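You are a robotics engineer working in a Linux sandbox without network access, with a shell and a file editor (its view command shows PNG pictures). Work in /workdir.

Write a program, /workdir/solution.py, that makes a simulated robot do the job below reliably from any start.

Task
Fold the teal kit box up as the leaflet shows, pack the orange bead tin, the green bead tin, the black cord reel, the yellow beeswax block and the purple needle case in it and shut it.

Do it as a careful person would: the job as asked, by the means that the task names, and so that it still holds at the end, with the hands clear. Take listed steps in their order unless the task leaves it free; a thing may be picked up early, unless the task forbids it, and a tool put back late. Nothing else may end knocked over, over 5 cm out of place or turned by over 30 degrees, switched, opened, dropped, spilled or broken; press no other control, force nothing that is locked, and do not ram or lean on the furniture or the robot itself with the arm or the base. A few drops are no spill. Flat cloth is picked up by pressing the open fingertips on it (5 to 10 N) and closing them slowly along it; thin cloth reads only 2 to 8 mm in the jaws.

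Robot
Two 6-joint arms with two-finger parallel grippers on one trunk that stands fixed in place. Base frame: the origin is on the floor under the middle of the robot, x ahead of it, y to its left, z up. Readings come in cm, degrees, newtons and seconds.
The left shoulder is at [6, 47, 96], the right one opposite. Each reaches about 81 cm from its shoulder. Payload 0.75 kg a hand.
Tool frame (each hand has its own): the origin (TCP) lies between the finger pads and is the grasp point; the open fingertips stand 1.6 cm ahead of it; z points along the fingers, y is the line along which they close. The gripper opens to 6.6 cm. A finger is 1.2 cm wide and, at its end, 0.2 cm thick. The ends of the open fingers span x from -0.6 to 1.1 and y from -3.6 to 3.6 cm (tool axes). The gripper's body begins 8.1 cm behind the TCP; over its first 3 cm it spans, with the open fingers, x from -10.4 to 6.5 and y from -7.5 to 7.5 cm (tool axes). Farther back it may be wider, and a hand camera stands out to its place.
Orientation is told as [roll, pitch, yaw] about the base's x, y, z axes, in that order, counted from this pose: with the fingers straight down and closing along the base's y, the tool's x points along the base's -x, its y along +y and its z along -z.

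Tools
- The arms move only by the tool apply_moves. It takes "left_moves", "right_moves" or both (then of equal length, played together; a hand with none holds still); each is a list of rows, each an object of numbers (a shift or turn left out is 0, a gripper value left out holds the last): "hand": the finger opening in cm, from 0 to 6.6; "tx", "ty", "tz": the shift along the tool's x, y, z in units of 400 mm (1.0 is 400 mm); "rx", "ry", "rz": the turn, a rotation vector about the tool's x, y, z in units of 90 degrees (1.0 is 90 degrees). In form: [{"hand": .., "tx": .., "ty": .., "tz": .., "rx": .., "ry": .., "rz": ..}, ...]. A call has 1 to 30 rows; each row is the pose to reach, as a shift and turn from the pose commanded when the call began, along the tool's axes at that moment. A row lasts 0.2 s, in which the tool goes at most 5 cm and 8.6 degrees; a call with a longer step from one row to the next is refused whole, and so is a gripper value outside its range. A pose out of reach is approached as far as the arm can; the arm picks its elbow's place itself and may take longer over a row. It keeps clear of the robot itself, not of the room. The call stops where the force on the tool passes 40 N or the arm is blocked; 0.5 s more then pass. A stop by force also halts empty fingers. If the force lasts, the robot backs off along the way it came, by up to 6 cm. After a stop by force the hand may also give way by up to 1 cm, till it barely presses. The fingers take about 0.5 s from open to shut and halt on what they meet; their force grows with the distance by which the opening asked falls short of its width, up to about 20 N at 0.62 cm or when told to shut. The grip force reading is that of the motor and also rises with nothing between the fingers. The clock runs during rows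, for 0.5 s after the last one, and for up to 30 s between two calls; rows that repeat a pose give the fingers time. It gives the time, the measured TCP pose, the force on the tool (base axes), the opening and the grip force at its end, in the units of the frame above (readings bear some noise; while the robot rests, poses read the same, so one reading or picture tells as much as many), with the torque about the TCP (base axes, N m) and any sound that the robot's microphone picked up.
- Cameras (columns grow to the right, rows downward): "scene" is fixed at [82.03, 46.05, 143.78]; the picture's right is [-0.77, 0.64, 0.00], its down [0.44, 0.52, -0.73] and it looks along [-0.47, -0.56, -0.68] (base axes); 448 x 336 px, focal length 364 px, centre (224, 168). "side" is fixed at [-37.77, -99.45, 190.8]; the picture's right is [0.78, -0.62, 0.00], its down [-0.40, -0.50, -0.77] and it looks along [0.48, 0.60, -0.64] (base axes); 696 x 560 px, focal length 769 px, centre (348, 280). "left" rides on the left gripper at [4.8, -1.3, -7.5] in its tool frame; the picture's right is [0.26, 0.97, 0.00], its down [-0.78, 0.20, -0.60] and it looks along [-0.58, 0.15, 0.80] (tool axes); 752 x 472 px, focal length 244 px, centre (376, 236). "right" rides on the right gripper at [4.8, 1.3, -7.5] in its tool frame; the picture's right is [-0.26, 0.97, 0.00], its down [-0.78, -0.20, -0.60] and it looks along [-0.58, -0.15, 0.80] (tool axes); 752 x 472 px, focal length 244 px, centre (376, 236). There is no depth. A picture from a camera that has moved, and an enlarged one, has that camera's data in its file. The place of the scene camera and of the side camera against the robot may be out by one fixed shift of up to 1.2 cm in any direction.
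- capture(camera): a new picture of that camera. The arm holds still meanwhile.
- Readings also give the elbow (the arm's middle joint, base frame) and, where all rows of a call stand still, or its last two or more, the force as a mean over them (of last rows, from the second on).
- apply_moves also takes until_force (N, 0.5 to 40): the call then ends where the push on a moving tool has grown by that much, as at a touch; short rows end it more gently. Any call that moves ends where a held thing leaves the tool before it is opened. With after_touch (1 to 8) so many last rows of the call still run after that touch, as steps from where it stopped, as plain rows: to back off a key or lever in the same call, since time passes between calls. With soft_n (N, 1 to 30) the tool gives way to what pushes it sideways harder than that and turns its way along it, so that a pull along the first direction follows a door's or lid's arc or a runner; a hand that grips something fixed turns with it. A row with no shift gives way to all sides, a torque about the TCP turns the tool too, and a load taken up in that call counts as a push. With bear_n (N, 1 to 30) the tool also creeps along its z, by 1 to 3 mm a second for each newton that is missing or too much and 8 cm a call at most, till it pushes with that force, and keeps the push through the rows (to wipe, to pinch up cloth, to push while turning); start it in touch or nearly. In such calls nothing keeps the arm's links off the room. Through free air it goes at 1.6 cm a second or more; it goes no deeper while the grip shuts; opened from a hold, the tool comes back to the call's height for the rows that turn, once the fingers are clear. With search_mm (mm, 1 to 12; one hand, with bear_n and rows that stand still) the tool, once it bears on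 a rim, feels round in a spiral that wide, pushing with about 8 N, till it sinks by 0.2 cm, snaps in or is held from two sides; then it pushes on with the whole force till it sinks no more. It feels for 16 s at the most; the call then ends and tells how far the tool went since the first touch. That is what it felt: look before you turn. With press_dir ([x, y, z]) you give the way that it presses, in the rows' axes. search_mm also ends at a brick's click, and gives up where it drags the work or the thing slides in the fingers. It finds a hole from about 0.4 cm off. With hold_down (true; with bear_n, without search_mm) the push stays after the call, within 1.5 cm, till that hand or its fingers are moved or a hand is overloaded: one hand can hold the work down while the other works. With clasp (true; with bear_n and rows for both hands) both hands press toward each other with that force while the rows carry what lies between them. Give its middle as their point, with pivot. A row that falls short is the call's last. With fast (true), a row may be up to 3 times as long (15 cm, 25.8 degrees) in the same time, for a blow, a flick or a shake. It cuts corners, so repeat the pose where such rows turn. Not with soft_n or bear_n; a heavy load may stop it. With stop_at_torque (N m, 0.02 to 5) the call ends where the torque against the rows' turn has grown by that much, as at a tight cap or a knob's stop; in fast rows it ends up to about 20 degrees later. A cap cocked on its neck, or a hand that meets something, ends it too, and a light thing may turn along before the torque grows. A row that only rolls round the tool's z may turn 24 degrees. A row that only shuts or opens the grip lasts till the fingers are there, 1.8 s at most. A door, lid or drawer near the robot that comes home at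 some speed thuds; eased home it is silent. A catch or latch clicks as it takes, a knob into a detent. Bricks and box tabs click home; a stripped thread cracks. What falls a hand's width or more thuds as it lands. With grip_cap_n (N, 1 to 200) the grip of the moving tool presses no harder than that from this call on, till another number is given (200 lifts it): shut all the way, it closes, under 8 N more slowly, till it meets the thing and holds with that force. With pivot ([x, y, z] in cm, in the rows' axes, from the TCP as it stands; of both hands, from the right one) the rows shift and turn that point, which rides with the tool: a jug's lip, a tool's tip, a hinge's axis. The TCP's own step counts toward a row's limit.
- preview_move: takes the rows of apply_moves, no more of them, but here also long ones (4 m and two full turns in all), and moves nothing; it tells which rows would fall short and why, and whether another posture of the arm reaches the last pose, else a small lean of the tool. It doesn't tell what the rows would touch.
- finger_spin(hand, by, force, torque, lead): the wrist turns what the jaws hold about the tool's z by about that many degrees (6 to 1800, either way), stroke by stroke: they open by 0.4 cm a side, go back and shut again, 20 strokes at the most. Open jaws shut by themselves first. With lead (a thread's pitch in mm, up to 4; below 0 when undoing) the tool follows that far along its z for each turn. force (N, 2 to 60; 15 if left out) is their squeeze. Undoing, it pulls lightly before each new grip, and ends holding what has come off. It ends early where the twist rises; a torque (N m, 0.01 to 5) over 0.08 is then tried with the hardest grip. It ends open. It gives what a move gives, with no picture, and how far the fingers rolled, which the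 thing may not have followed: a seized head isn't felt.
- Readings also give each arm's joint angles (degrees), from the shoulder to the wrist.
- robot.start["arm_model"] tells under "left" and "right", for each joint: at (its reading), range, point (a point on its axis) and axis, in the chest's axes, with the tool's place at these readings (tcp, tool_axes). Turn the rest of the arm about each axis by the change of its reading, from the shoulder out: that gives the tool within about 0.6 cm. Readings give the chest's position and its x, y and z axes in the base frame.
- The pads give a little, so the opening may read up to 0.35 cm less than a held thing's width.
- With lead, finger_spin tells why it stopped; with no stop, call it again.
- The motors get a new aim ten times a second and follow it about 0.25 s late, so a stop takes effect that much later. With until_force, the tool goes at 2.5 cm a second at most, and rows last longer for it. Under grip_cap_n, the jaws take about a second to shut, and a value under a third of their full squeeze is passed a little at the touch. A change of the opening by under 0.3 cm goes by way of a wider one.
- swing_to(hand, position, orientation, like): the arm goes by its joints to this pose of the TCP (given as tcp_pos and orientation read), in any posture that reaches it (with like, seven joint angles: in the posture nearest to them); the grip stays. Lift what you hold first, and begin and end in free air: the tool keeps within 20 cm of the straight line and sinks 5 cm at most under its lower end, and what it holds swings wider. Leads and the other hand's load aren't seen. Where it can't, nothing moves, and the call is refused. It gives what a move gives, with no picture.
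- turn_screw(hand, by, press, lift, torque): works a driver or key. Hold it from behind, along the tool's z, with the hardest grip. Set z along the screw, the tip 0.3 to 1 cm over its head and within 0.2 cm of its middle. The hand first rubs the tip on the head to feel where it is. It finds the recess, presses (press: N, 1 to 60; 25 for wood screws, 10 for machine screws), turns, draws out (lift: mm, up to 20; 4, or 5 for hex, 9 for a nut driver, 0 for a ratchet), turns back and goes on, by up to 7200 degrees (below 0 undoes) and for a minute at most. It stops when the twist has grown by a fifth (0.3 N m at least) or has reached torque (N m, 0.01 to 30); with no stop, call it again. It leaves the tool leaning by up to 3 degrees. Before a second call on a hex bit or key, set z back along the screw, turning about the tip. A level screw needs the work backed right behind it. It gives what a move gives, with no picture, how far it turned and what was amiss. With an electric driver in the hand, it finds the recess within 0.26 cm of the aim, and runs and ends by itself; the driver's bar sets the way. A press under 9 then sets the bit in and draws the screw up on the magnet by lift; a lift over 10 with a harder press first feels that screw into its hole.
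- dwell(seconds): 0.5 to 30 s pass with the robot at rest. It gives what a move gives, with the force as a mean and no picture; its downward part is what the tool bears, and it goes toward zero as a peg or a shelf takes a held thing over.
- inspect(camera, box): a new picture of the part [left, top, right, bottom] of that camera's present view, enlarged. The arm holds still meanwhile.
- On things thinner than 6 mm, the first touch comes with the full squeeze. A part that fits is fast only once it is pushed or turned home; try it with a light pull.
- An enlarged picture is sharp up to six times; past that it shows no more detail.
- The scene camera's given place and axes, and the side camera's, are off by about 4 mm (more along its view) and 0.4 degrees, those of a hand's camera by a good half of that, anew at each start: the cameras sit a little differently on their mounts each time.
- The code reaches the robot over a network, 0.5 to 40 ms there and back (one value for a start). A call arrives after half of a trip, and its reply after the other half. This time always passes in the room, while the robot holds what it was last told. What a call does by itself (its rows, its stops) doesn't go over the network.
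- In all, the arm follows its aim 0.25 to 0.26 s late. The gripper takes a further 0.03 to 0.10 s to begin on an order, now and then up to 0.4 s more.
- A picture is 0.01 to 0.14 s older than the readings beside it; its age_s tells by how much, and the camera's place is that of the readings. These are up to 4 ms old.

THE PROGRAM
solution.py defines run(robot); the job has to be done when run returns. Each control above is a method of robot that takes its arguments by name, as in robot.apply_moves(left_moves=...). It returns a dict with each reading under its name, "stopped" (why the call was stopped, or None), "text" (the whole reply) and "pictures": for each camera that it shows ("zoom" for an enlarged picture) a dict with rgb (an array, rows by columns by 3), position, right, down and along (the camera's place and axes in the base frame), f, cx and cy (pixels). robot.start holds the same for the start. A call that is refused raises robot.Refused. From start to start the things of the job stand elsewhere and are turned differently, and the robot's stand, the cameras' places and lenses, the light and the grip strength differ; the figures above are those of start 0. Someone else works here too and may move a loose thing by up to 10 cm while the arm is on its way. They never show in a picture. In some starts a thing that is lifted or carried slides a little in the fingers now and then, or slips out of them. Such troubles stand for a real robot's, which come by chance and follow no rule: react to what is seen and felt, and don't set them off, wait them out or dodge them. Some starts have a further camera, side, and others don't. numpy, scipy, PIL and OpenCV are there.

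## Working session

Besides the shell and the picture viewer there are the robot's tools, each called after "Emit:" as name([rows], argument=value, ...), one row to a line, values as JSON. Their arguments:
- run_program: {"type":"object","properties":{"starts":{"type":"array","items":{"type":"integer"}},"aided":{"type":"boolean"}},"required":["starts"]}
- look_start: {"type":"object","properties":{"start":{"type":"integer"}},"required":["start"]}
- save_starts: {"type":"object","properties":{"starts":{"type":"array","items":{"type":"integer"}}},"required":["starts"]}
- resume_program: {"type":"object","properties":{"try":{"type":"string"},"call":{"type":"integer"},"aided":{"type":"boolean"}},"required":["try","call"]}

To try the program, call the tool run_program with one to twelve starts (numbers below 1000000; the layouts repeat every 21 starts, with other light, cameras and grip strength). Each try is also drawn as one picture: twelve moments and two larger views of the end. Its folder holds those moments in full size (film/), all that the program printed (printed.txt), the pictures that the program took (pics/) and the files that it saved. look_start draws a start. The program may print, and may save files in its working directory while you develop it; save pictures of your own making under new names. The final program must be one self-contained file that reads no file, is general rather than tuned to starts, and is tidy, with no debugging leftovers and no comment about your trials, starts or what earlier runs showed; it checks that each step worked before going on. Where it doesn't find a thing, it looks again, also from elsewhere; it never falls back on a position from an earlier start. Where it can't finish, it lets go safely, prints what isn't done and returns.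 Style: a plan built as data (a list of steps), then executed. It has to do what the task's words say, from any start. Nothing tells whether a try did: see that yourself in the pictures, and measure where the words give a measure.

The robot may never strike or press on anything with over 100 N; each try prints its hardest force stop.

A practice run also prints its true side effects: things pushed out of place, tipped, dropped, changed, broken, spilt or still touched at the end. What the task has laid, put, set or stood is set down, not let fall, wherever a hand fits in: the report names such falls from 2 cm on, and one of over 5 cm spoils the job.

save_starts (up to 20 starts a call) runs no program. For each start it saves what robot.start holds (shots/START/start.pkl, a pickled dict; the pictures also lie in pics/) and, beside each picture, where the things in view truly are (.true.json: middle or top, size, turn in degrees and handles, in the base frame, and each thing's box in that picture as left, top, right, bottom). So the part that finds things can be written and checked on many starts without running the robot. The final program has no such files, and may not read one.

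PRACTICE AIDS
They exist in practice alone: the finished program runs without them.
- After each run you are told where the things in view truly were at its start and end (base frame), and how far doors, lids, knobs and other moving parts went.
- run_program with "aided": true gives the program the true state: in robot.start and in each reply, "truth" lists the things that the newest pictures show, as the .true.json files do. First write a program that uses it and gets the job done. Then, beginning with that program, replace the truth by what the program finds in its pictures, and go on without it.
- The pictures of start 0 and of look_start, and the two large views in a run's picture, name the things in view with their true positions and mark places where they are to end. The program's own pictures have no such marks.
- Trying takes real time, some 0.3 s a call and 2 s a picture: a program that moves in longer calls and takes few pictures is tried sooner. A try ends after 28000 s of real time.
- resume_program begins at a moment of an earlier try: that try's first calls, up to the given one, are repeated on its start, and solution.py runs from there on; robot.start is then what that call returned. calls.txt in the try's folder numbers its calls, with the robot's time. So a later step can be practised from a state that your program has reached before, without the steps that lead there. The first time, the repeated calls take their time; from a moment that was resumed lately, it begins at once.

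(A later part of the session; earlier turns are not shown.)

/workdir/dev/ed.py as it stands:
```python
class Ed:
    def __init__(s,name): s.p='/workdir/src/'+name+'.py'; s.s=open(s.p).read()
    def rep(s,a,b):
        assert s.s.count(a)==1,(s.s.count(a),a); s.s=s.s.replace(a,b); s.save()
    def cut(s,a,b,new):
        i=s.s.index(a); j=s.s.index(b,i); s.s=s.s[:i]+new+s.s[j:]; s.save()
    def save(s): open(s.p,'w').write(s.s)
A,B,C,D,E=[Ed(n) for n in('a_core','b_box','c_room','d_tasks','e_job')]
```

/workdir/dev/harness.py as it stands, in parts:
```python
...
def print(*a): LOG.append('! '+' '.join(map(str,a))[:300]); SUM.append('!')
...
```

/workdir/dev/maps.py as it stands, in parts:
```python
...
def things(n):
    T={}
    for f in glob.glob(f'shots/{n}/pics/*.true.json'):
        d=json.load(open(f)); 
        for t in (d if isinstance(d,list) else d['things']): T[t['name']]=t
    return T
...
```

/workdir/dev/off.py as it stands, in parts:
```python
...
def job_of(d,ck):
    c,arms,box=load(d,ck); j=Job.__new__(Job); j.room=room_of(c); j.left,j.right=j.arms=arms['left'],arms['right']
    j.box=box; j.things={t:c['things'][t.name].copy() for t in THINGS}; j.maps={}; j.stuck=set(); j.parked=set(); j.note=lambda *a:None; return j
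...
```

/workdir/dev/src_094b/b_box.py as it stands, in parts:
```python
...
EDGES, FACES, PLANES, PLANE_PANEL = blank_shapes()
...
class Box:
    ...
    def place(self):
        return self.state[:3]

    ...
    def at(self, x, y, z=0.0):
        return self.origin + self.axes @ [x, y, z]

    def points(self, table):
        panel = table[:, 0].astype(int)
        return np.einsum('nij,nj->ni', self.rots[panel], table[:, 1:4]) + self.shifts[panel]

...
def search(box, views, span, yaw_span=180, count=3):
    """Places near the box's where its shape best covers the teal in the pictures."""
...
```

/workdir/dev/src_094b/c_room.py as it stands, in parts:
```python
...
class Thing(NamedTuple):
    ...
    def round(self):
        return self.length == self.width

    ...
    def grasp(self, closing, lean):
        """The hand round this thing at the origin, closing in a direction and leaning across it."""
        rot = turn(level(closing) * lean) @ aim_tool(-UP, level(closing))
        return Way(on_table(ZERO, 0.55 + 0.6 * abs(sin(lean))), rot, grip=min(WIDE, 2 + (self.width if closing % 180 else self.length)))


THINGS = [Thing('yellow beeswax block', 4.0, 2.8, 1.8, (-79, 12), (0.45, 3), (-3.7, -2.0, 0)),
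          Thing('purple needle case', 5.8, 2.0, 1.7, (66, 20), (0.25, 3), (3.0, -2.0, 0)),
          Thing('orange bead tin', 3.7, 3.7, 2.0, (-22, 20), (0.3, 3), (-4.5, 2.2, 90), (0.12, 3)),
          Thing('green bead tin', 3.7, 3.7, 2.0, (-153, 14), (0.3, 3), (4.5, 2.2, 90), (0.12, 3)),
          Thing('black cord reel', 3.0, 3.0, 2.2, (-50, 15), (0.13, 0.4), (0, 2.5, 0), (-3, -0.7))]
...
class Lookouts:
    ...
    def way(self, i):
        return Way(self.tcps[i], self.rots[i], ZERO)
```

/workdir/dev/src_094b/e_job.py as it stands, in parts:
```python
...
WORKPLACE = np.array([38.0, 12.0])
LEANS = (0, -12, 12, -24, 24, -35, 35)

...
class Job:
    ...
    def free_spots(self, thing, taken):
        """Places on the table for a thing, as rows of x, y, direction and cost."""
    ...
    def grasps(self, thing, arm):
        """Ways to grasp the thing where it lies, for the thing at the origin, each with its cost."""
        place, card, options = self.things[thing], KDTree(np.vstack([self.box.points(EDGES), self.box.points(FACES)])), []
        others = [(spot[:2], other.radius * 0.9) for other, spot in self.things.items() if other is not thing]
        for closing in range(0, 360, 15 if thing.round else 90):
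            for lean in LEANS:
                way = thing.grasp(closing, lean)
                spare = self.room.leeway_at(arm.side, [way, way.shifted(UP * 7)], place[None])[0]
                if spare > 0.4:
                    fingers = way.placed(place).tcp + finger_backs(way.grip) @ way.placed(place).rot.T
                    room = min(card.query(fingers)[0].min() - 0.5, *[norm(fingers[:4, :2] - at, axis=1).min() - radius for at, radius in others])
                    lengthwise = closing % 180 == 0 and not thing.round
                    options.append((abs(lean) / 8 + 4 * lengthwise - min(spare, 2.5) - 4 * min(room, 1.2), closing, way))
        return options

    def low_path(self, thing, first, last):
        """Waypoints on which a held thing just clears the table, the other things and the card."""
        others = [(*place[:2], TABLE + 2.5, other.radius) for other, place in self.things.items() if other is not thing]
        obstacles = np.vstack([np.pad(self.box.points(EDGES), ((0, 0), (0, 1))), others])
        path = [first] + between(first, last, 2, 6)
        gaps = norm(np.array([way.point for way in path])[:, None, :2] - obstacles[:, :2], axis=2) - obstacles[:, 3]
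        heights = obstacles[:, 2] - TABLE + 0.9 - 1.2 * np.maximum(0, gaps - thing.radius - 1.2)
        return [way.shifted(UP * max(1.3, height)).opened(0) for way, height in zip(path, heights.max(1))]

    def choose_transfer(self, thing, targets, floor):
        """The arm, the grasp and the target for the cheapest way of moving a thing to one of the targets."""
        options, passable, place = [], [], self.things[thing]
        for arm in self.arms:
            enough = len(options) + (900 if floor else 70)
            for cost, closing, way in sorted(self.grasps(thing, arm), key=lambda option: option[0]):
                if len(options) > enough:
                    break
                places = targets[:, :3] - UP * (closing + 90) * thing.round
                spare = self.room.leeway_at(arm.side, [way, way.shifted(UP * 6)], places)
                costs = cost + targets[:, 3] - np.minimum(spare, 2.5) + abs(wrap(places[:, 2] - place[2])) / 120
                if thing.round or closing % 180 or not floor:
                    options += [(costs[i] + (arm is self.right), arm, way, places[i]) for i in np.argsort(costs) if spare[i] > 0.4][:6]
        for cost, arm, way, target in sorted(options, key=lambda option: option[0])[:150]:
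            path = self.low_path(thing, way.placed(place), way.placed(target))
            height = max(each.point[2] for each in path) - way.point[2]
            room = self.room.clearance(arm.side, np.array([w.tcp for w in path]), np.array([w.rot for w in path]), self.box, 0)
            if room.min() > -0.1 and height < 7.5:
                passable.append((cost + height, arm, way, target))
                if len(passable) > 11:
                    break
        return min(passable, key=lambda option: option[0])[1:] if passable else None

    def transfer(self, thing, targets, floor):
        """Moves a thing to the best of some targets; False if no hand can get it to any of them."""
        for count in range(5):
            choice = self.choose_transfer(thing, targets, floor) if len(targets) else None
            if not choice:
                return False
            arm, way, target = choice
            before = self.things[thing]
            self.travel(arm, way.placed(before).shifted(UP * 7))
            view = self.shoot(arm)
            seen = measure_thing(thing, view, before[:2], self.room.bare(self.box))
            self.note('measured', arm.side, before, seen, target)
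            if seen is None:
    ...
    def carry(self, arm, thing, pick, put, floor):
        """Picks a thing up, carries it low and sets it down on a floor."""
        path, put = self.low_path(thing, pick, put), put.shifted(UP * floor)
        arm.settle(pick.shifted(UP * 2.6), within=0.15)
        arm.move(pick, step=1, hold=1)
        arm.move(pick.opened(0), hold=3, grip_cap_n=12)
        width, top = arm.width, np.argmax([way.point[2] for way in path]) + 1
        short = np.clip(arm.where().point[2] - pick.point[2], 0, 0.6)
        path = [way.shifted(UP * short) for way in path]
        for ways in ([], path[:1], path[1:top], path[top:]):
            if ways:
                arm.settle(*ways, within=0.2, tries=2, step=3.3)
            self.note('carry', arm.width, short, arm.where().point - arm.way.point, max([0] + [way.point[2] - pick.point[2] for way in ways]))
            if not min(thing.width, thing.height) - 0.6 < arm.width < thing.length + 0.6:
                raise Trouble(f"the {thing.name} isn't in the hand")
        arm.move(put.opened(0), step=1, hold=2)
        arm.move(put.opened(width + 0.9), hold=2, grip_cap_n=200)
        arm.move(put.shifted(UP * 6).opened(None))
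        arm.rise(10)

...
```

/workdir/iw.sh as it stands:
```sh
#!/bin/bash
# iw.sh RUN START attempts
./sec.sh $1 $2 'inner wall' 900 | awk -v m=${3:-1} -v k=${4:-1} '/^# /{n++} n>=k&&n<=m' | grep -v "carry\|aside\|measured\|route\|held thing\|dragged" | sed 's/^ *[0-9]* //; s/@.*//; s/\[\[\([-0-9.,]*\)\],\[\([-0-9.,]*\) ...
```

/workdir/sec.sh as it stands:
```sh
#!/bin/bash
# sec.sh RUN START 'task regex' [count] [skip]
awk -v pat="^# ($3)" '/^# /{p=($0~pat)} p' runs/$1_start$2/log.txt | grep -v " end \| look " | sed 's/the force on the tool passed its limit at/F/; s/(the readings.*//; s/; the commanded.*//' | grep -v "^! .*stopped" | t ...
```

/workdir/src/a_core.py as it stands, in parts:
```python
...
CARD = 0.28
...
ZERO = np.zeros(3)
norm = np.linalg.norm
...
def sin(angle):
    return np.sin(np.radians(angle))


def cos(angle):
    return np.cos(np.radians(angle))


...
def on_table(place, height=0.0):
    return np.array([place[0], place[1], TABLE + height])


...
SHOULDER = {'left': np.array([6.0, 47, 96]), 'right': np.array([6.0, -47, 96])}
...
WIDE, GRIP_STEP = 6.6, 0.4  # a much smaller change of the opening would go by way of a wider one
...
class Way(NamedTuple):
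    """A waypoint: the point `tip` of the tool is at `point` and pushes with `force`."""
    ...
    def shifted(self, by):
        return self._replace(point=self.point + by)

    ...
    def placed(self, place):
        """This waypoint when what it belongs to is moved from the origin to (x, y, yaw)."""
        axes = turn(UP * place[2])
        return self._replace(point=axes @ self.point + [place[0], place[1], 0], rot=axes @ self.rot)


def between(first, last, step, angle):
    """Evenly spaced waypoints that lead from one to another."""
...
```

```bash
cd /workdir && cat > /tmp/e1.py <<'E'
from ed import *
E.rep('''    def low_path(self, thing, first, last):
        """Waypoints on which a held thing just clears the table, the other things and the card."""
''','''    def low_path(self, arm, thing, first, last):
        """Waypoints, bowed round the shoulder, on which a held thing just clears the table, the other things and the card."""
''')
E.rep('''        path = [first] + between(first, last, 2, 6)
''','''        path = [first] + between(first, last, 2, 6)
        spokes = np.array([way.point - SHOULDER[arm.side] for way in path]) * [1, 1, 0]
        radii = norm(spokes, axis=1)
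        path = [way.shifted(spoke * max(0, min(radii[0], radii[-1], 30) / radius - 1)) for way, spoke, radius in zip(path, spokes, radii)]
''')
E.rep("path = self.low_path(thing, way.placed(place), way.placed(target))","path = self.low_path(arm, thing, way.placed(place), way.placed(target))")
E.rep("path, put = self.low_path(thing, pick, put)","path, put = self.low_path(arm, thing, pick, put)")
E.rep("LEANS = (0, -12, 12, -24, 24, -35, 35)","LEANS = (0, -12, 12, -24, 24, -35, 35, -43, 43)")
E.rep("for closing in range(0, 360, 15 if thing.round else 90):","for closing in range(0, 360, 15) if thing.round else (0, 65, 90, 115, 180, 245, 270, 295):")
E.rep('''                    lengthwise = closing % 180 == 0 and not thing.round
                    options.append((abs(lean) / 8 + 4 * lengthwise -''','''                    awkward = closing % 180 != 90 and not thing.round
                    options.append((abs(lean) / 8 + 4 * awkward + 3 * (abs(lean) > 40) -''')
E.rep("if thing.round or closing % 180 or not floor:","if thing.round or closing % 180 == 90 or not floor:")
E.rep('''            choice = self.choose_transfer(thing, targets, floor) if len(targets) else None
''','''            choice = len(targets) and (self.choose_transfer(thing, targets, floor) or self.choose_transfer(thing, targets[::23], floor))
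''')
C.rep('''        return Way(on_table(ZERO, 0.55 + 0.6 * abs(sin(lean))), rot, grip=min(WIDE, 2 + (self.width if closing % 180 else self.length)))''',
'''        span = self.width if self.round else np.interp(abs(cos(closing)), [0, 1], [self.width, self.length])
        return Way(on_table(ZERO, 0.55 + 0.6 * abs(sin(lean))), rot, grip=min(WIDE, span + 2))''')
E
PYTHONPATH=dev python3 /tmp/e1.py && cat > /tmp/t1.py <<'E'
exec(open('/workdir/dev/off.py').read())
for d,ck,name in (('runs/095_start33',615,'orange'),('runs/095_start31',609,'black'),('runs/095_start31',680,'purple'),('runs/095_start33',807,'orange'),('runs/095_start31',746,'black')):
    j=job_of(d,ck); th=[t for t in THINGS if name in t.name][0]
    g=j.grasps(th,j.left)+j.grasps(th,j.right); print(d,ck,name,' grasps',len(g),[(round(float(c),1),cl) for c,cl,w in sorted(g,key=lambda o:o[0])[:5]])
    sp=j.free_spots(th,j.box.points(FACES)); sp=sp[sp[:,1]<6]; sp[:,3]+=0.5*norm(sp[:,:2]-WORKPLACE,axis=1)
    t=time.time(); c=j.choose_transfer(th,sp,0); print(' transfer',c and (c[0].side,c[2]), time.time()-t)
    x,y,a=th.slot; slots=np.array([(*j.box.at(x, y)[:2], j.box.place[2] + a + half, 0) for half in (0, 180)])
    c=j.choose_transfer(th,slots,CARD); print(' slot',c and (c[0].side,c[2]))
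# coverage
j=job_of('runs/095_start31',680); th=THINGS[1]
for y in (-20,-10,-5,0,5,10):
    row=[]
    for x in (54,56,58,60,62,64):
        n=0
        for a in range(0,180,15):
            j.things[th]=np.array([x,y,a],float); j.things[THINGS[2]]=np.array([30,40,0.])
            n+=bool(j.grasps(th,j.left)+j.grasps(th,j.right))
        row.append(n)
    print(y,row)
E
python3 /tmp/t1.py
```

```text
runs/095_start33 615 orange  grasps 35 [(-6.9, 60), (-6.8, 240), (-6.3, 45), (-6.3, 75), (-6.2, 195)]
 transfer ('left', array([39.    ,  5.0625, 30.    ])) 0.3562915325164795
 slot None
runs/095_start31 609 black  grasps 97 [(-5.9, 0), (-5.9, 15), (-5.9, 30), (-5.9, 45), (-5.9, 60)]
 transfer ('left', array([31.5,  4.5, 30. ])) 0.19859766960144043
 slot ('left', array([54.7197022 , 37.00795722, 32.77289901]))
runs/095_start31 680 purple  grasps 2 [(6.5, 0), (6.5, 180)]
 transfer None 0.08825325965881348
 slot None
runs/095_start33 807 orange  grasps 35 [(-6.9, 60), (-6.8, 240), (-6.3, 45), (-6.3, 75), (-6.2, 195)]
 transfer ('left', array([29.    , -4.9375, 30.    ])) 0.30696535110473633
 slot None
runs/095_start31 746 black  grasps 97 [(-5.9, 0), (-5.9, 15), (-5.9, 30), (-5.9, 45), (-5.9, 60)]
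 transfer None 0.566361665725708
 slot None
-20 [12, 12, 12, 12, 12, 12]
-10 [12, 12, 12, 12, 12, 12]
-5 [12, 12, 12, 12, 10, 7]
0 [12, 12, 12, 10, 0, 0]
5 [12, 12, 12, 12, 11, 7]
10 [12, 12, 12, 12, 12, 12]
```

```bash
cd /workdir && sed -n 73,234p src/d_tasks.py; ./sec.sh 095 40 'wall top' 90 | cut -c1-200
```

```text
class Fold(Task):
    """Turns a panel up and well past its goal, so that it springs back to it.

    That takes up to three goes: cracking the flat crease, turning the panel over in a pinch,
    and pressing it down farther than a pinching hand can lean.
    """
    tries, SPAN, STEEP, PINCHED, MARGIN = 10, 6.2, 42, 132, -0.45

    def __init__(self, name, at, out, length, peak, least):
        self.name, self.at, self.out, self.length = name, at, out, length
        self.peak, self.least, self.dwell = peak, least, 0
        self.spans = cycle((self.SPAN, self.SPAN, self.SPAN - 0.3))
        self.outcome = {name: sprung_back(peak)}

    def angle(self, box):
        return sum(box[name] for name in self.outcome)

    def done(self, job):
        return self.angle(job.box) >= self.least

    def course(self, box, flip):
        section, length, pinched = Section(box, self.at, self.out, flip), self.length, min(self.peak, self.PINCHED)
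        return {'left': [section.outer((length + 1, 8), -4, self.SPAN), section.outer((length + 1, 0.3), -22, 4),
                         section.outer((length + 0.5, 0), -4, self.SPAN), section.inner((length - self.SPAN, CARD), self.STEEP, 5.6),
                         section.outer(along_card((length - 1.6, pinched)), pinched - 90, 0.3),
                         *[section.inner((-4.8, CARD), self.STEEP, 2.5)] * (self.peak > pinched)]}

    def attempt(self, job, flip):
        section, angle = Section(job.box, self.at, self.out, flip), self.angle(job.box)
        if angle < 17:
            self.crack(job, section, angle)
            return {self.name: 27}
        if angle < 55 or self.peak <= self.PINCHED:
            peak = self.turn_over(job, section, angle)
        else:
            peak = self.press_over(job, section, angle)
        if peak == self.peak:
            self.least, self.dwell = self.least - 2, min(30, self.dwell + 10)
        return {self.name: sprung_back(peak)}

    def crack(self, job, section, angle):
        """The inner finger holds the card down; the outer one bears on the edge and levers it up."""
        arm, span = job.left, next(self.spans)
        edge = along_card((self.length, angle))[0]
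        reach, tilt = edge + 0.6, -2.4
        job.travel(arm, section.outer((reach, 8), -4.5, span))
        arm.move(section.outer((reach, 1), -4.5, span))
        arm.move(section.outer((reach, 0.15), -4.5, span), step=0.4, hold=1)
        arm.bear(section.outer((reach, 0), -4.5, span), press=2, hold=2)
        for nudge in (1.2, 0.5, 0.5, 0.5):
            if section.tips(arm)[1, 0] < edge:
                break
            arm.bear(*[section.outer((reach - nudge * t, 0), -4.5, span) for t in (0.3, 0.6, 1)], press=2, hold=2)
            reach -= nudge
        pin = (reach - span, CARD)
        arm.bear(section.outer((reach, 0), -3.4, span), section.inner(pin, tilt, span), press=10, hold=1)
        for steepest in (14, self.STEEP) if angle < 6 else (self.STEEP,):
            for _ in range(3):
                arm.bear(section.inner(pin, tilt, span), press=20, hold=3)
                step = np.diff(section.tips(arm)[:, 1])[0] + CARD - 0.02
                if abs(step) < 0.05:
                    break
                tilt -= np.clip(np.degrees(step / span), -1, 1)
            arm.bear(section.inner(pin, tilt, span).opened(edge + self.MARGIN), press=20, hold=5, grip_cap_n=12)
            job.note('shut', section.tips(arm))
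            behind = span - self.length
            arm.bear(*[section.inner((pin[0], CARD + 0.2 * sin(max(t, 0))), t,
                                     behind * cos(t) + np.sqrt(self.length ** 2 - (behind * sin(t)) ** 2)).opened(None)
                       for t in (*(tilt + np.arange(0.7, 3, 0.7)), *np.arange(2, steepest + 2.5, 2.5))], press=20, hold=4)
            job.note('tilt', section.tips(arm))
            pin = (section.tips(arm)[0, 0], CARD)
            if steepest < self.STEEP:
                arm.bear(section.inner(pin, steepest, WIDE), section.inner(pin, tilt + 1, WIDE), press=20, hold=1)
                span = WIDE
        arm.bear(arm.way.opened(None), press=5, hold=3)
        arm.bear(*[section.inner(pin, self.STEEP, width) for width in np.linspace(arm.width, WIDE, 6)], press=5)
        arm.rise(9)

    def turn_over(self, job, section, angle):
        """Scoops up the raised edge, pinches the panel, turns it and eases it back."""
        arm, edge, peak = job.left, along_card((self.length, angle)), min(self.peak, self.PINCHED)
        first = np.clip(angle + 35, 68, 90)
        low, tilt = max(0.3, edge[1] - 1.9 * sin(first)), first - 90
        hold_at = self.length - (edge[1] - low) / sin(first)
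        scoop = (edge[0] - (edge[1] - low) / np.tan(np.radians(first - 5)) - 0.2, low)

        def pinched(at_angle, force):
            return section.outer(along_card((hold_at, at_angle)), at_angle - 90, 0.3, force).opened(0)

        job.travel(arm, section.outer(edge + (1.5, 6), tilt, 4))
        arm.move(section.outer((edge[0] + 1.2, edge[1] + 3), tilt, 4), section.outer((edge[0] + 1, low + 1.2), tilt, 4))
        arm.move(section.outer((edge[0] + 0.6, low), tilt, 4), section.outer(scoop, tilt, 4), step=0.4, hold=1)
        job.note('scoop', section.tips(arm))
        arm.move(*[section.outer(scoop, tilt, width) for width in (3.1, 2.2, 1.4)],
                 section.outer(np.add(scoop, (0, 0.2)), tilt, 1).opened(0), hold=1, grip_cap_n=200)
        job.note('grip', section.tips(arm))
        arm.move(*[pinched(a, 3) for a in np.linspace(first, peak, 9)], hold=1)
        job.note('turned', section.tips(arm))
        if self.dwell and peak == self.peak:
            arm.wait(self.dwell)
        arm.move(*[pinched(a, 1) for a in np.linspace(peak, sprung_back(peak) + 8, 8)])
        arm.move(pinched(sprung_back(peak) + 8, 0).opened(4.5), hold=1)
        arm.rise(9)
        return peak

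    def press_over(self, job, section, angle):
        """The inner finger holds the card down far behind the crease; the outer one closes on the panel."""
        arm, edge, peak = job.left, along_card((self.length, angle)), self.peak
        pin = (max(edge[0] + 0.3 - WIDE, -5), CARD)
        angles = np.linspace(angle, peak, 80)
        edges = np.array([along_card((self.length, a)) for a in angles]) - pin
        up_pad = np.interp(angles, [angle, angle + 30], [edges[0, 1], 1.2])
        tilts = np.minimum(self.STEEP, bearing(edges.T) - np.degrees(np.arcsin(up_pad / norm(edges, axis=1))))
        by_pad = np.sum(edges.T * (heading(tilts) - 0.087 * heading(tilts + 90)), 0)
        by_tip = np.sum(edges.T * heading(angles - 90), 0) / np.maximum(0.5, cos(angles - 90 - tilts))
        widths = np.where(angles > tilts + 85, np.maximum(by_pad, by_tip), by_pad)
        rows = np.cumsum(np.maximum(abs(np.gradient(tilts)) / 2.5, abs(np.gradient(widths)) / 0.2))
        picks, narrowest = np.searchsorted(rows, np.arange(rows[-1], 0, -1)[::-1]), widths[-1] - 0.3
        grips = narrowest + np.floor(np.maximum(0, widths - 0.66 - narrowest) / GRIP_STEP) * GRIP_STEP

        above = section.outer((edge[0] + 0.6, 8), 0, WIDE)
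        job.travel(arm, above)
        arm.move(above, section.outer((edge[0] + 0.6, 1.5), 0, WIDE))
        arm.move(section.inner((pin[0], 0.45), 0, WIDE), step=0.5, hold=1)
        arm.bear(section.inner(pin, 0, WIDE), press=18, hold=3)
        arm.bear(section.inner(pin, 0, widths[0]).opened(grips[0]), press=18, hold=1, grip_cap_n=18)
        job.note('shut', section.tips(arm))
        arm.bear(*[section.inner((pin[0], CARD + 0.2 * sin(tilts[i])), tilts[i], widths[i]).opened(grips[i]) for i in picks],
                 press=18, hold=4)
        job.note('stroke', widths[-1], section.tips(arm))
        if self.dwell:
            arm.wait(self.dwell)
        pin = (section.tips(arm)[0, 0], CARD)
        arm.bear(arm.way.opened(None), press=10, hold=2)
        arm.bear(*[section.inner(pin, tilts[-1], width) for width in np.arange(WIDE, arm.width, -0.6)[::-1]],
                 section.inner(pin, 12, WIDE), press=10, hold=1)
        arm.rise(9)
        return peak


class WallTop(Fold):
    """Works the crease above the front wall, as only its spring drives the tabs into their slots later.

    The inner wall's own crease has to stay stiff for that, so the panel is pressed over by its edge, never pinched.
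    """
    tries, PINCHED, MARGIN, pressed = 14, 70, 0.5, False

    def __init__(self):
        super().__init__('wall top', (0, -10.7), (0, -1), 4.8, 122, 51)
        self.outcome = {'wall top': 56, 'inner wall': 0}

    def attempt(self, job, flip):
        section, angle = Section(job.box, self.at, self.out, flip), self.angle(job.box)
        self.pressed = angle > (33 if self.pressed else 22)
        if not self.pressed:
            self.crack(job, section, angle)
            return {'wall top': 10 + angle, 'inner wall': 0}
        self.press_over(job, section, angle)
        self.least -= angle > 42
        return self.outcome


# wall top call 192 t=340
  192 route [36.0,30.0,20.0] 3.05 8.08 1 w6.59 g0 F1/1 | FW1 WT-0 IW-0 @42.9,20.5,48 t0
  209 shut [[-1.69,0.2],[4.46,-0.06]] w6.16 g10 F22/0 | FW-0 WT1 IW0 @34.7,30.6,20 t0
  210 tilt [[-1.67,0.24],[4.16,1.71]] w6.02 g9 F23/-0 | FW-0 WT12 IW12 @34.7,30.6,20 t0
  213 shut [[-1.22,0.2],[4.72,-0.07]] w5.94 g10 F19/-2 | FW-0 WT1 IW-0 @34.7,30.3,20 t0
  STOP stopped in row 24 (left hand): F 46 N 
= est WT10 IW5 LS85 LF80 LB80 RS79 RF76 RB75 @35.0,30.7,19
= tru WT7 IW13 LS85 LF79 LB79 RS79 RF75 RB74 @34.4,31.1,20 t0
# wall top call 219 t=396
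  229 shut [[-1.95,0.19],[4.01,-0.08]] w5.97 g10 F22/0 | FW-0 WT6 IW14 @34.1,31.5,20 t0
  STOP stopped in row 24 (left hand): F 40 N 
= est WT7 IW12 LS85 LF79 LB81 RS79 RF75 RB75 @34.8,31.3,19
= tru WT6 IW18 LS85 LF79 LB79 RS79 RF75 RB74 @34.1,31.7,20 t0
# wall top call 235 t=425
  246 shut [[-2.4,0.19],[3.49,-0.08]] w5.90 g10 F22/0 | FW-0 WT6 IW18 @33.7,32.4,19 t0
  247 tilt [[-2.37,0.34],[1.28,3.61]] w4.90 g0 F33/1 | FW0 WT25 IW57 @33.7,32.4,19 t0
= est WT26 IW9 LS85 LF80 LB81 RS79 RF75 RB75 @34.3,32.1,19
= tru WT9 IW28 LS85 LF79 LB79 RS79 RF75 RB74 @33.6,32.5,19 t0
# wall top call 252 t=453
  257 shut [[-2.39,0.18],[2.91,0.08]] w5.30 g3 F20/0 | FW0 WT14 IW40 @33.6,32.5,19 t0
  259 stroke 2.30 [[-1.76,0.34],[-0.36,1.61]] w1.89 g0 F20/-0 | FW0 WT16 IW123 @33.6,32.3,19 t0
= est WT71 IW5 LS85 LF80 LB80 RS79 RF76 RB75 @34.0,31.9,19
= tru WT11 IW69 LS85 LF79 LB79 RS79 RF75 RB74 @33.3,32.4,19 t0
```

```bash
cd /workdir && python3 - <<'E'
import glob,re
for d in sorted(glob.glob('runs/09[0-5]_start*')+glob.glob('runs/08[5-9]_start*')):
    try: L=open(d+'/log.txt').read().split('\n')
    except: continue
    out=[];on=False
    for l in L:
        if l.startswith('# '): on=l.startswith('# wall top')
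        if on and l.startswith('= tru'):
            g=lambda k:(re.search(k+r'(-?\d+)',l) or [0,'0'])[1]
            out.append(g('WT')+'/'+g('IW'))
        if on and 'tilt' in l:
            m=re.search(r'WT(-?\d+) IW(-?\d+)',l); out.append('(%s,%s)'%m.groups() if m else '')
    if out: print(d[5:],' '.join(out))
E
./iw.sh 095 40 3 | cut -c1-190
```

```text
085_start0 (12,12) (19,29) 6/8 (12,55) 6/24 10/57
085_start1 (12,12) (31,17) 9/2 (39,20) 15/4 19/48
085_start3 (14,13) (27,23) 8/7 (16,52) 9/22 13/52
085_start4 (0,-0) (37,11) 16/0 (63,11) 31/0 62/2
085_start9 (13,12) (35,12) 14/0 (52,12) 24/0 28/39
086_start0 (12,12) (12,11) 8/-1 (22,8) (23,9) 21/0 (38,7) 30/0 (88,10) 45/1 63/1
086_start1 (12,12) (12,12) 13/-1 (27,7) 15/1 (34,8) 24/0 (50,11) 26/2 (100,5) 64/2
086_start2 (13,13) (13,12) 0/0 (14,13) (13,12) 9/-1 (25,9) (27,10) 26/0 (74,11) 35/1 (93,9) 66/1
086_start3 (13,12) (13,12) 18/-1 (33,7) 22/0 (41,8) 34/0 (105,4) 65/1
086_start4 (13,12) (13,12) 8/-1 (23,10) (18,6) 13/0 (32,7) 28/0 (94,8) 64/2
086_start9 (13,12) (13,12) 17/-1 (35,8) 32/0 (102,5) 66/1
087_start0 (12,12) (7,-1) 8/0 (41,16) 16/1 (56,17) 25/4 47/5 67/6
087_start1 (13,12) (34,14) 12/-1 (46,14) 20/0 (61,13) 28/0 25/0 30/0 45/1 63/8
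087_start2 (1,0) 1/0 (14,13) (37,12) 15/0 (59,12) 28/0 43/0 67/1
087_start3 (12,12) (32,15) 9/-1 (43,14) 18/0 (57,13) 26/0 34/0 29/49
087_start4 (13,12) (37,11) 12/0 (57,12) 27/0 33/0 25/56
087_start9 (13,12) (36,11) 12/0 (53,12) 25/0 22/5 22/6 42/7 33/46
088_start0 (12,12) (34,14) 12/-1 (48,13) 21/0
088_start1 (13,12) (3,8) 9/8
088_start2 (13,12) (34,14) 11/-1 (54,12) 25/0
088_start3 (12,12) (34,14) 11/-1 (48,13) 19/0
088_start4 (13,13) (37,12) 16/0 (64,12) 32/0
088_start9 (13,12) (35,12) 14/0 (53,12) 26/0
089_start0 (12,12) (34,14) 13/-1 (49,13) 23/0 (70,12) 36/0 64/2
089_start1 (12,11) (2,11) 7/11 (11,52) 8/25 12/65
089_start2 (14,13) (36,13) 15/0 (58,12) 28/0 66/2
089_start3 (13,12) (33,14) 12/-1 (50,13) 23/0 (67,12) 34/0 69/2
089_start4 (13,13) (37,11) 16/0 (63,11) 31/0 66/2
089_start9 (13,12) (5,-1) 5/-1 (19,10) (36,12) 15/0 (61,12) 29/0 54/1
090_start0 (12,12) (44,14) 16/0 (66,12) 33/0 69/2
090_start1 (12,11) (9,-1) 9/-1 (51,13) 24/0 24/0 24/0 25/0 26/0 25/0 28/0 49/2
090_start2 (12,12) 12/-1 (59,14) 30/0 63/1
090_start3 (1,-0) (46,14) 15/0 (26,0) 26/0 33/0 63/1
090_start4 (13,12) (9,-1) 12/-1 (25,-0) 25/0 25/0 46/1 66/2
090_start5 (12,12) (13,-1) 13/-1 26/0 41/1 67/2
090_start6 (12,11) (7,-1) 7/-1 20/0 (69,12) 36/0 65/2
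090_start7 (12,11) (11,-1) 11/-1 (56,13) 27/0 28/0 23/0 (76,10) 40/0 70/2
090_start9 (12,12) (14,-1) 14/-1 (18,-1) 18/0 (68,12) 35/0 65/2
091_start0 (12,12) (14,-1) 14/-1 (62,12) 25/0 32/1 (93,9) 49/1 67/2
091_start1 (12,12) (14,-1) 14/-1 (21,0) 21/0 (21,0) 21/0 (68,11) 35/0 55/1
091_start10 (13,13) (15,-1) 15/-1 (28,1) 28/0 61/1
091_start12 (13,12) (2,1) 1/1 (13,13) (14,-1) 14/-1 (25,-0) 25/0 60/1
091_start13 (13,12) (15,-1) 15/-1 (65,13) 33/0 65/2
091_start14 (14,13) (15,-1) 15/-1 (21,-1) 21/0 (72,12) 38/0 62/1
091_start2 (1,0) (16,-1) 16/-1 (34,9) (55,13) 27/0 30/0 (87,9) 46/0 66/2
091_start3 (12,12) (9,-1) 9/-1 (24,8) (57,13) 28/0 25/0 (80,9) 41/0 65/2
091_start4 (13,12) (11,-1) 12/0 25/0 (53,10) (67,11) 34/0 63/1
091_start5 (12,12) 13/-1 26/0 57/1
091_start6 (12,12) (11,-1) 11/-1 (57,14) 28/0 64/2
091_start8 (13,12) (6,-1) 6/-1 (19,9) (48,13) 22/0 (70,11) 36/0 62/2
092_start15 (12,12) (11,-1) 11/-1 23/0 (26,1) 26/0 31/0 (86,9) 45/1 66/2
092_start16 (13,12) (10,-1) 11/-1 (27,0) 27/0 29/0 (84,8) 45/1 66/2
092_start17 (13,13) (7,-1) 7/-1 (20,-0) 20/0 (71,12) 37/0 65/2
092_start23 (14,13) (9,-1) 9/-1 (25,9) (15,-1) 15/-1 (66,13) 34/0 67/2
092_start26 (13,13) (16,-1) 16/-1 28/0 64/1
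092_start4 (13,13) (11,-1) 12/0 25/0 (53,10) (68,11) 35/0 (64,8) (84,9) 45/0 65/2
092_start7 (12,11) (12,-1) 12/-1 (22,0) 22/0 (71,12) 37/0 69/2
092_start9 (13,12) (15,-1) 15/-1 (18,-1) 18/0 (63,12) 32/0 62/1
094_start0 (12,12) (12,-1) 12/-1 (23,0) 23/0 (74,11) 38/0 68/2
094_start1 (12,12) (12,-1) 12/-1 (46,13) 21/0 (65,11) 33/0 66/2
094_start11 (13,12) (3,-2) 3/-2 (17,11) (4,-2) 4/-2 (17,11) (4,-2) 4/-2 (17,11) (4,-2) 4/-2 (16,11) (4,-2) 4/-2 (17,11) (4,-2) 4/-2 (17,11) (4,-2) 4/-2 (17,11) (4,-2) 4/-2 (17,11) (4,-2) 4/-2 (17,11) (4,-2) 4/-2 (17,11) (4,-2) 4/-2 (17,11) (4,-2) 4/-2 (17,11) (4,-2) 4/-2 (16,11) (10,0) 12/0
094_start15 (12,12) (13,-1) 13/-1 (63,13) 32/0 66/2
094_start16 (13,12) (10,-1) 12/0 28/0 65/1
094_start17 (13,13) (15,-0) 15/0 (62,13) 32/0 65/2
094_start2 (13,13) 10/-1 (12,1) 19/0 (72,11) 37/0 66/2
094_start5 (12,12) 16/0 (57,8) 29/0 28/0 (66,11) 34/0 58/1
094_start6 (12,11) (9,-1) 9/-1 (20,-1) 20/-1 (70,12) 36/0 65/2
094_start7 (12,12) (14,-1) 14/-1 (62,13) 32/0 67/2
095_start11 (12,12) (9,-1) 9/-1 (21,-0) 21/0 (69,11) 35/0 66/2
095_start15 (12,12) (12,-1) 12/-1 (20,-1) 20/-1 (21,0) 21/0 (70,11) 36/0 68/2
095_start17 (12,12) (14,-1) 14/-1 (62,13) 32/0 65/2
095_start24 (12,12) 12/-1 (18,-1) 18/0 (18,0) 18/0 (23,0) 23/0 (73,11) 38/0 67/2
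095_start29 (12,11) (9,-1) 9/-1 (22,8) (13,-1) 13/0 (47,12) 21/0 (60,11) 30/0 63/1
095_start31 (12,12) (10,-1) 10/-1 (56,13) 27/0 27/0 (77,10) 40/1 65/1
095_start33 (12,11) (10,-1) 10/-1 (18,-1) 18/-1 (58,11) 28/0 28/0 (75,9) 39/0 67/1
095_start34 (12,12) (10,-1) 12/0 (27,6) (16,-0) 16/0 (20,-1) 20/0 (23,-0) 23/0 22/0 (72,10) 37/0 65/2
095_start35 (13,12) (12,-1) 12/-1 (58,13) 28/0 62/1
095_start39 (13,12) (15,-1) 15/-1 (64,13) 32/0 68/2
095_start40 (12,12) 7/13 6/18 (25,57) 9/28 11/69
# inner wall call 310 t=553
hold [-0.0,-0.2,-0.2] 23.8 w3.5 g0 F24/2 FW25 WT10 IW65 
upright (-3.7,8.3 0.3,3.1) w6.5 g1 F-8/26 FW91 WT10 IW65 
closer (-2.7,7.1 0.2,3.2) w4.9 g2 F1/22 FW92 WT10 IW65 
roll 168.6 3 (-3.2,5.3 0.4,2.5) w4.5 g1 F-4/22 FW89 WT11 IW77 
roll 183.9 3 (-3.2,4.5 0.7,2.2) w4.6 g2 F8/22 FW91 WT10 IW88 
roll 207.2 3 (-2.2,3.8 1.6,2.0) w4.2 g5 F2/23 FW70 WT11 IW90 
roll 234.2 3 (-1.6,3.0 1.8,1.9) w3.6 g31 F9/23 FW67 WT3 IW109 
roll 240.5 6 (-1.6,2.6 1.9,1.9) w3.6 g28 F12/23 FW68 WT3 IW113 
roll 240.8 9 (-1.6,2.6 1.8,1.9) w3.5 g28 F13/23 FW68 WT4 IW113 
roll 241.3 12 (-1.6,2.6 1.8,1.8) w3.5 g28 F16/24 FW68 WT4 IW113 
roll 242.7 15 (-1.7,2.3 1.6,1.6) w3.4 g30 F17/23 FW70 WT3 IW118 
roll 243.3 18 (-1.7,2.2 1.6,1.5) w3.4 g30 F20/23 FW70 WT3 IW118 
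roll 243.6 20 (-1.7,2.2 1.6,1.5) w3.3 g29 F23/22 FW70 WT3 IW118 
roll 243.4 20 (-1.7,2.2 1.6,1.5) w3.3 g29 F24/23 FW70 WT3 IW118 
roll 243.1 20 (-1.7,2.2 1.5,1.5) w3.3 g29 F24/22 FW71 WT3 IW118 
roll 243.3 20 (-1.7,2.2 1.5,1.5) w3.3 g29 F25/23 FW71 WT3 IW119 
roll 243.6 20 (-1.7,2.1 1.5,1.4) w3.3 g28 F25/22 FW71 WT3 IW119 
narrow (-1.9,1.6 1.3,1.3) w3.3 g26 F27/22 FW78 WT3 IW120 
! inner wall: the inner wall's edge is caught on a finger
= est FW44 WT49 IW37 LS85 LF83 LB77 RS86 RF93 RB73 
= tru FW50 WT8 IW71 LS85 LF83 LB63 RS86 RF84 RB59 
# inner wall call 352 t=607
hold [0.0,-0.1,-0.2] 24.4 w3.5 g0 F24/2 FW49 WT8 IW71 
upright (-3.7,8.3 0.3,3.1) w6.5 g1 F-10/26 FW91 WT8 IW71 
closer (-2.6,7.1 0.3,3.2) w4.9 g2 F1/23 FW91 WT8 IW71 
roll 169.7 3 (-3.2,5.2 0.4,2.5) w4.5 g0 F-4/23 FW90 WT12 IW78 
roll 206.8 3 (-3.1,3.3 0.8,1.2) w4.5 g1 F-1/24 FW69 WT11 IW73 
roll 246.5 3 (-1.7,1.8 1.6,0.8) w3.4 g20 F4/22 FW58 WT8 IW99 
roll 250.7 6 (-1.6,1.4 1.7,0.7) w3.4 g33 F6/22 FW59 WT9 IW101 
roll 250.9 9 (-1.5,1.4 1.8,0.7) w3.4 g32 F8/22 FW59 WT9 IW101 
roll 251.1 12 (-1.5,1.4 1.8,0.7) w3.4 g32 F11/23 FW59 WT9 IW101 
roll 251.4 15 (-1.5,1.4 1.8,0.7) w3.4 g32 F16/23 FW59 WT10 IW101 
roll 251.7 18 (-1.5,1.4 1.8,0.7) w3.4 g32 F19/23 FW59 WT10 IW101 
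roll 252.2 20 (-1.5,1.4 1.8,0.7) w3.4 g32 F24/22 FW59 WT10 IW102 
roll 252.4 20 (-1.5,1.4 1.8,0.7) w3.4 g32 F26/22 FW58 WT10 IW102 
roll 252.7 20 (-1.4,1.4 1.9,0.7) w3.4 g32 F26/23 FW58 WT10 IW102 
roll 252.9 20 (-1.4,1.3 1.8,0.7) w3.4 g32 F26/22 FW58 WT10 IW102 
roll 253.0 20 (-1.4,1.3 1.8,0.6) w3.4 g32 F25/23 FW58 WT10 IW103 
roll 253.2 20 (-1.4,1.3 1.8,0.6) w3.4 g31 F24/23 FW58 WT10 IW103 
narrow (-1.8,0.5 1.5,0.3) w3.3 g27 F13/23 FW67 WT10 IW108 
! inner wall: the inner wall's edge is caught on a finger
= est FW50 WT10 IW70 LS85 LF92 LB64 RS84 RF93 RB60 
= tru FW51 WT8 IW71 LS85 LF83 LB63 RS84 RF82 RB58 
# inner wall call 388 t=655
hold [-0.0,-0.1,-0.2] 23.9 w3.4 g0 F24/1 FW50 WT8 IW71 
upright (-3.8,8.4 0.2,3.2) w6.5 g0 F-9/26 FW91 WT8 IW71 
closer (-2.7,7.2 0.2,3.3) w4.9 g1 F4/24 FW91 WT8 IW71 
roll 170.7 3 (-3.2,5.2 0.3,2.5) w4.5 g1 F-4/24 FW89 WT12 IW78 
roll 201.9 3 (-3.5,3.5 0.4,1.3) w4.5 g2 F-0/23 FW84 WT15 IW100 
roll 220.4 3 (-3.1,2.4 0.3,1.3) w3.6 g14 F4/24 FW88 WT10 IW119 
roll 241.0 3 (-2.0,1.8 0.3,1.1) w2.5 g3 F6/23 FW90 WT23 IW126 
narrow (-2.1,0.4 0.3,0.2) w2.5 g4 F5/24 FW90 WT27 IW126 
squeeze (-1.1,0.1 0.3,0.1) w1.4 g18 F2/24 FW91 WT45 IW124 
lift (-1.3,0.6 0.3,0.0) w1.6 g33 F0/22 FW90 WT50 IW119 
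rock (-0.6,0.1 0.3,0.1) w1.0 g30 F5/23 FW91 WT56 IW120 
ease (-0.6,0.2 0.3,0.2) w1.0 g7 F-3/23 FW91 WT57 IW121 
rock (-0.5,0.1 0.4,0.2) w1.0 g6 F13/22 FW91 WT58 IW120 
ease (-0.5,0.2 0.4,0.2) w1.0 g6 F-3/23 FW91 WT58 IW120 
rock (-0.5,0.1 0.4,0.2) w0.9 g6 F12/21 FW91 WT58 IW120 
ease (-0.5,0.2 0.4,0.2) w0.9 g6 F-1/22 FW91 WT58 IW120 
rock (-0.4,0.1 0.5,0.2) w0.9 g6 F11/20 FW91 WT58 IW119 
ease (-0.5,0.2 0.4,0.2) w0.9 g6 F-3/22 FW91 WT58 IW120 
rock (-0.4,0.1 0.5,0.2) w0.9 g5 F10/21 FW91 WT59 IW119 
ease (-0.4,0.3 0.4,0.2) w0.9 g7 F-3/23 FW91 WT59 IW120 
rock (-0.3,0.3 0.5,0.3) w0.8 g15 F24/21 FW91 WT60 IW119 
ease (-0.4,0.3 0.4,0.3) w0.8 g16 F-2/23 FW91 WT60 IW119 
rock (-0.3,0.2 0.5,0.3) w0.8 g15 F23/20 FW91 WT61 IW119 
ease (-0.4,0.2 0.4,0.2) w0.8 g16 F-4/22 FW91 WT60 IW119 
rock (-0.3,0.4 0.5,0.4) w0.8 g15 F23/21 FW91 WT60 IW119 
ease (-0.4,0.3 0.4,0.3) w0.8 g15 F-3/22 FW91 WT60 IW119 
rock (-0.3,0.2 0.5,0.2) w0.8 g14 F23/20 FW91 WT61 IW119 
ease (-0.4,0.2 0.4,0.2) w0.8 g16 F-3/22 FW91 WT60 IW119 
rock (-0.3,0.3 0.5,0.4) w0.8 g15 F25/20 FW91 WT60 IW119 
ease (-0.4,0.3 0.4,0.3) w0.8 g16 F-2/21 FW91 WT60 IW119 
rock (-0.3,0.2 0.5,0.3) w0.8 g16 F23/19 FW91 WT61 IW119 
ease (-0.4,0.3 0.4,0.2) w0.8 g16 F-3/22 FW91 WT60 IW119 
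rock (-0.3,0.5 0.5,0.6) w0.8 g17 F27/20 FW91 WT60 IW119 
= est FW50 WT46 IW62 LS85 LF92 LB63 RS86 RF91 RB59 
= tru FW51 WT34 IW74 LS84 LF83 LB63 RS86 RF84 RB59 
```

```bash
cd /workdir && sed -n 348,462p src/d_tasks.py; sed -n 1,75p src/b_box.py
```

```text
class RaiseFront(FrontTask):
    """Lifts the front wall by the inner wall, which stands up from its edge, till a fingertip fits under it."""
    name, outcome, tries = 'front wall', {'front wall': 30}, 5

    def done(self, job):
        return job.box['front wall'] > 19

    @staticmethod
    def pinch(section, wall, top, total, at=2.4, grip=0):
        return section.outer(along_card((4.3, wall), (0.65, top), (at, total - wall - top)), total - 90, 0.3).opened(grip)

    def left_course(self, section):
        return [self.pinch(section, 0, 55, 58, 8), self.pinch(section, 0, 55, 58), self.pinch(section, 62, 40, 106)]

    def work(self, job, section):
        arm, (wall, top, inner) = job.left, (job.box[name] for name in self.CHAIN)
        total = wall + top + inner
        job.travel(arm, self.pinch(section, wall, top, total, 8).shifted(UP), alone=False)
        arm.move(*[self.pinch(section, wall, top, total, at, 3.5) for at in (6, 2.4)], hold=1)
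        arm.move(self.pinch(section, wall, top, total), hold=2, grip_cap_n=200)
        job.note('grip', section.tips(arm))
        for poses in (((wall, total, 0), (25, 106, 3)), ((25, 106, 3), (62, 106, 5))):
            arm.move(*[self.pinch(section, w, top, t).pushing(-section.out * push) for w, t, push in densify(poses, (5, 6, 9))], hold=2)
            job.note('lifted', section.tips(arm))
        arm.move(*[self.pinch(section, w, top, t) for w, t in np.linspace((62, 106), (30, 30 + top + inner), 6)])
        arm.move(self.pinch(section, 30, top, 30 + top + inner, grip=4.5), hold=1)
        arm.rise(13)


class RollOver(FrontTask):
    """Pushes the front wall upright, rolls the inner wall over the ears and squeezes its tabs into their slots."""
    name, outcome, tries = 'inner wall', LOCKED, 7
    HINGE, LEAN, DEPTH = np.array([-0.45, 4.75]), -52, 0.6

    def done(self, job):
        return job.box['front wall'] > UPRIGHT

    def left_course(self, section):
        return [*self.shove(section, 30)[::3], *[section.outer((0, height), 0, 3) for height in (self.DEPTH, 10)]]

    def shove(self, section, wall):
        """Waypoints on which the outer fingertip pushes a half-raised front wall upright."""
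        fingers = heading(90 + self.LEAN)
        spot = along_card((4.3, wall)) - fingers * 0.9 if wall < 38 else along_card((3.4, wall))
        return [*[section.outer(spot + shift, self.LEAN, WIDE) for shift in ((1.2, 0) + 6 * fingers, (1.2, 0), (0, 0))],
                *[section.outer(along_card((3.4, angle)), self.LEAN, WIDE).pushing(-section.out * (angle - 30) / 15)
                  for angle in np.linspace(max(wall, 38) + 5, 90, 9)]]

    def rolling(self, section, direction, press):
        """The outer fingertip is on the front wall, the inner one on the inner wall, which points in a direction."""
        inner = self.HINGE + 3 * heading(direction)
        outer = np.array([np.interp(direction, [205, 235], [0.4, 0.1]), np.interp(direction, [160, 195, 235], [3.1, 2.2, 1.7])])
        return section.inner(inner, min(-8, bearing(outer - inner)), norm(outer - inner), press)

    def work(self, job, section):
        arm, press, ways = job.left, 3, self.shove(section, job.box['front wall'])
        job.travel(arm, ways[0], alone=False)
        arm.settle(*ways[1:], within=0.3, tries=2, step=1.2)
        job.note('upright', section.tips(arm))
        arm.settle(*[section.outer(along_card((height, 89)), self.LEAN, width).pushing(-section.out * 2.5 - UP * 1.5)
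                     for height, width in ((3.2, 6), (3.0, 5.4), (3.0, 4.9))], within=0.35, tries=2)
        job.note('closer', section.tips(arm))
        arm.trim = np.zeros(6)
        arm.move(self.rolling(section, 160, 1).pushing(-section.out * 2), step=0.6, angle=4, hold=1)
        for _ in range(14):
            direction = bearing(section.tips(arm)[0] - self.HINGE) % 360
            job.note('roll', direction, press, section.tips(arm))
            if direction > 231 and arm.width < 2.8:
                break
            if direction < 145 or press > np.interp(direction, [160, 210], [7, 24]):
                raise Trouble("the inner wall doesn't come over")
            arm.move(self.rolling(section, min(241, direction + 13), press), step=0.5, angle=4, hold=1)
            press = min(20, press + 3 * (bearing(section.tips(arm)[0] - self.HINGE) % 360 < direction + 8))
        return self.lock(job, section)

    def lock(self, job, section):
        """Rocks the squeezing hand, which lifts the tabs over the base till they drop into their slots."""
        arm = job.left
        arm.heard.clear()

        def clicks():
            return ' '.join(arm.heard).count('click')

        def squeezing(tilt, press, pull=0):
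            way = section.outer((0.05, self.DEPTH), tilt, max(0.8, arm.width - 0.4)).opened(0)
            return way.pushing(section.out * pull - UP * press)

        arm.settle(section.outer((0.05, self.DEPTH), -5, 2.4, 4).opened(min(arm.grip, 2.3)), within=0.3, tries=1)
        job.note('narrow', section.tips(arm))
        if arm.width > 2.95:
            raise Trouble("the inner wall's edge is caught on a finger")
        arm.move(squeezing(0, 2), hold=3)
        job.note('squeeze', section.tips(arm))
        for count in range(12):
            if clicks() > 1:
                break
            if arm.width > 1.1:
                arm.move(squeezing(-19, 3, min(7, 3 + count)), angle=4, hold=3 + count, grip_cap_n=200)
                job.note('lift', section.tips(arm))
                arm.move(squeezing(0, 3, min(7, 3 + count)), angle=4, hold=2)
            else:
                arm.move(squeezing(-3, 0), hold=3, grip_cap_n=7)
                job.note('ease', section.tips(arm))
                if count > 4 and count % 2:
                    arm.move(arm.way.opened(1.4), section.outer((0.05, 2), 0, 1.4), hold=1)
                    arm.move(section.outer((0.05, 2), 0, 0.9).opened(0), hold=4, grip_cap_n=13)
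                arm.move(squeezing(3, 8 + 8 * (count > 4)), step=0.5, angle=2, hold=3)
            job.note('rock', section.tips(arm))
        arm.move(section.middle((-0.45, self.DEPTH + 0.4), 0, 4), hold=1, grip_cap_n=200)
        arm.rise(12)
        return self.outcome if clicks() else dict(zip(self.CHAIN, (52, 58, 45)))



# ---------------------------------------------------------------- the box model

def rectangle(half, near, far):
    return [(-half, near), (half, near), (half, far), (-half, far)]


def blank_panels():
    """name: (parent, a point of the crease, the direction away from it, outlines) in the flat blank."""
    tabs = [[(s * 3.05, -15.5), (s * 3.25, -15.8), (s * 6.45, -15.8), (s * 6.6, -15.5)] for s in (1, -1)]
    panels = {
        'base': (None, (0, 0), (0, 1), [rectangle(8.65, -6.4, 6.4)]),
        'front wall': ('base', (0, -6.4), (0, -1), [rectangle(8.8, -10.7, -6.4)]),
        'wall top': ('front wall', (0, -10.7), (0, -1), [rectangle(8.43, -11.35, -10.7)]),
        'inner wall': ('wall top', (0, -11.35), (0, -1),
                       [[(-8.15, -15.5), (8.15, -15.5), (8.42, -11.35), (-8.42, -11.35)]] + tabs),
        'back wall': ('base', (0, 6.4), (0, 1), [rectangle(8.75, 6.4, 10.75)]),
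        'lid': ('back wall', (0, 10.75), (0, 1), [rectangle(8.2, 10.75, 22.55)]),
        'flap': ('lid', (0, 22.55), (0, 1), [[(-7.8, 22.55), (7.8, 22.55), (6.6, 26.15), (-6.6, 26.15)]]),
    }
    for name, s in (('left', -1), ('right', 1)):
        for part, parent, point, away, outline in (
                ('side', 'base', (8.65, 0), (1, 0), [(8.65, -6.1), (13, -6.1), (13, 6.15), (8.65, 6.15)]),
                ('front ear', name + ' side', (10.8, -6.1), (0, -1),
                 [(8.95, -6.1), (8.95, -11.65), (11.85, -11.65), (12.85, -9.7), (12.85, -6.1)]),
                ('back ear', name + ' side', (10.8, 6.15), (0, 1),
                 [(8.95, 6.15), (8.95, 11.2), (11.8, 11.2), (12.85, 9.25), (12.85, 6.15)]),
                ('wing', 'lid', (8.2, 18), (1, 0),
                 [(8.2, 11.45), (9.4, 11.9), (10.3, 12.95), (11.75, 15.35), (11.75, 20.65), (8.2, 21.95)])):
            mirror = np.array([s, 1])
            panels[f'{name} {part}'] = (parent, mirror * point, mirror * away, [mirror * outline])
    return panels


PANELS = blank_panels()
NAMES = list(PANELS)
SLOT = {name: i + 2 for i, name in enumerate(NAMES) if i}  # a state is x, y, yaw and the creases' angles
STATE = len(NAMES) + 2


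def blank_shapes():
    """Points along the card's edges, points on its faces, and the planes that bound each piece.

    A plane is its normal, its offset and whether it is teal, as the faces and the creases are.
    """
    edges, faces, planes, owners = [], [], [], []
    for i, (name, (_, _, _, outlines)) in enumerate(PANELS.items()):
        creases = [(point, away) for other, (parent, point, away, _) in PANELS.items() if parent and name in (other, parent)]
        for outline in outlines:
            corners = np.array(outline, float)
            bounds = [(0, 0, 1, CARD, 1), (0, 0, -1, 0, 1)]
            for a, b in zip(corners, np.roll(corners, -1, 0)):
                length = norm(b - a)
                along = (b - a) / length
                out = np.array([along[1], -along[0]])
                out *= np.sign(out @ (a - corners.mean(0)))
                bounds.append((*out, 0, out @ a, any(norm((np.array([a, b]) - point) @ away) < 0.01 for point, away in creases)))
                if length > 1:
                    edges += [(i, *(a + along * t), z, *along, 0) for z in (0, CARD)
                              for t in np.linspace(0.3, length - 0.3, int(length / 0.55))]
            grid = np.mgrid[-12.6:13:1.4, -15.1:26:1.4].reshape(2, -1).T
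            inside = np.all([grid @ bound[:2] < bound[3] for bound in bounds[2:]], 0)
            faces += [(i, *point, CARD / 2) for point in grid[inside]]
            planes.append(bounds + bounds[-1:] * (8 - len(bounds)))
            owners.append(i)
    return np.array(edges), np.array(faces), np.array(planes), np.array(owners)


def carried_by():
    """Entry [i, j] tells whether panel i turns with crease j."""
    table = np.eye(len(NAMES), dtype=bool)
    for i, name in enumerate(NAMES[1:], 1):
        table[i] |= table[NAMES.index(PANELS[name][0])]
    return table
```

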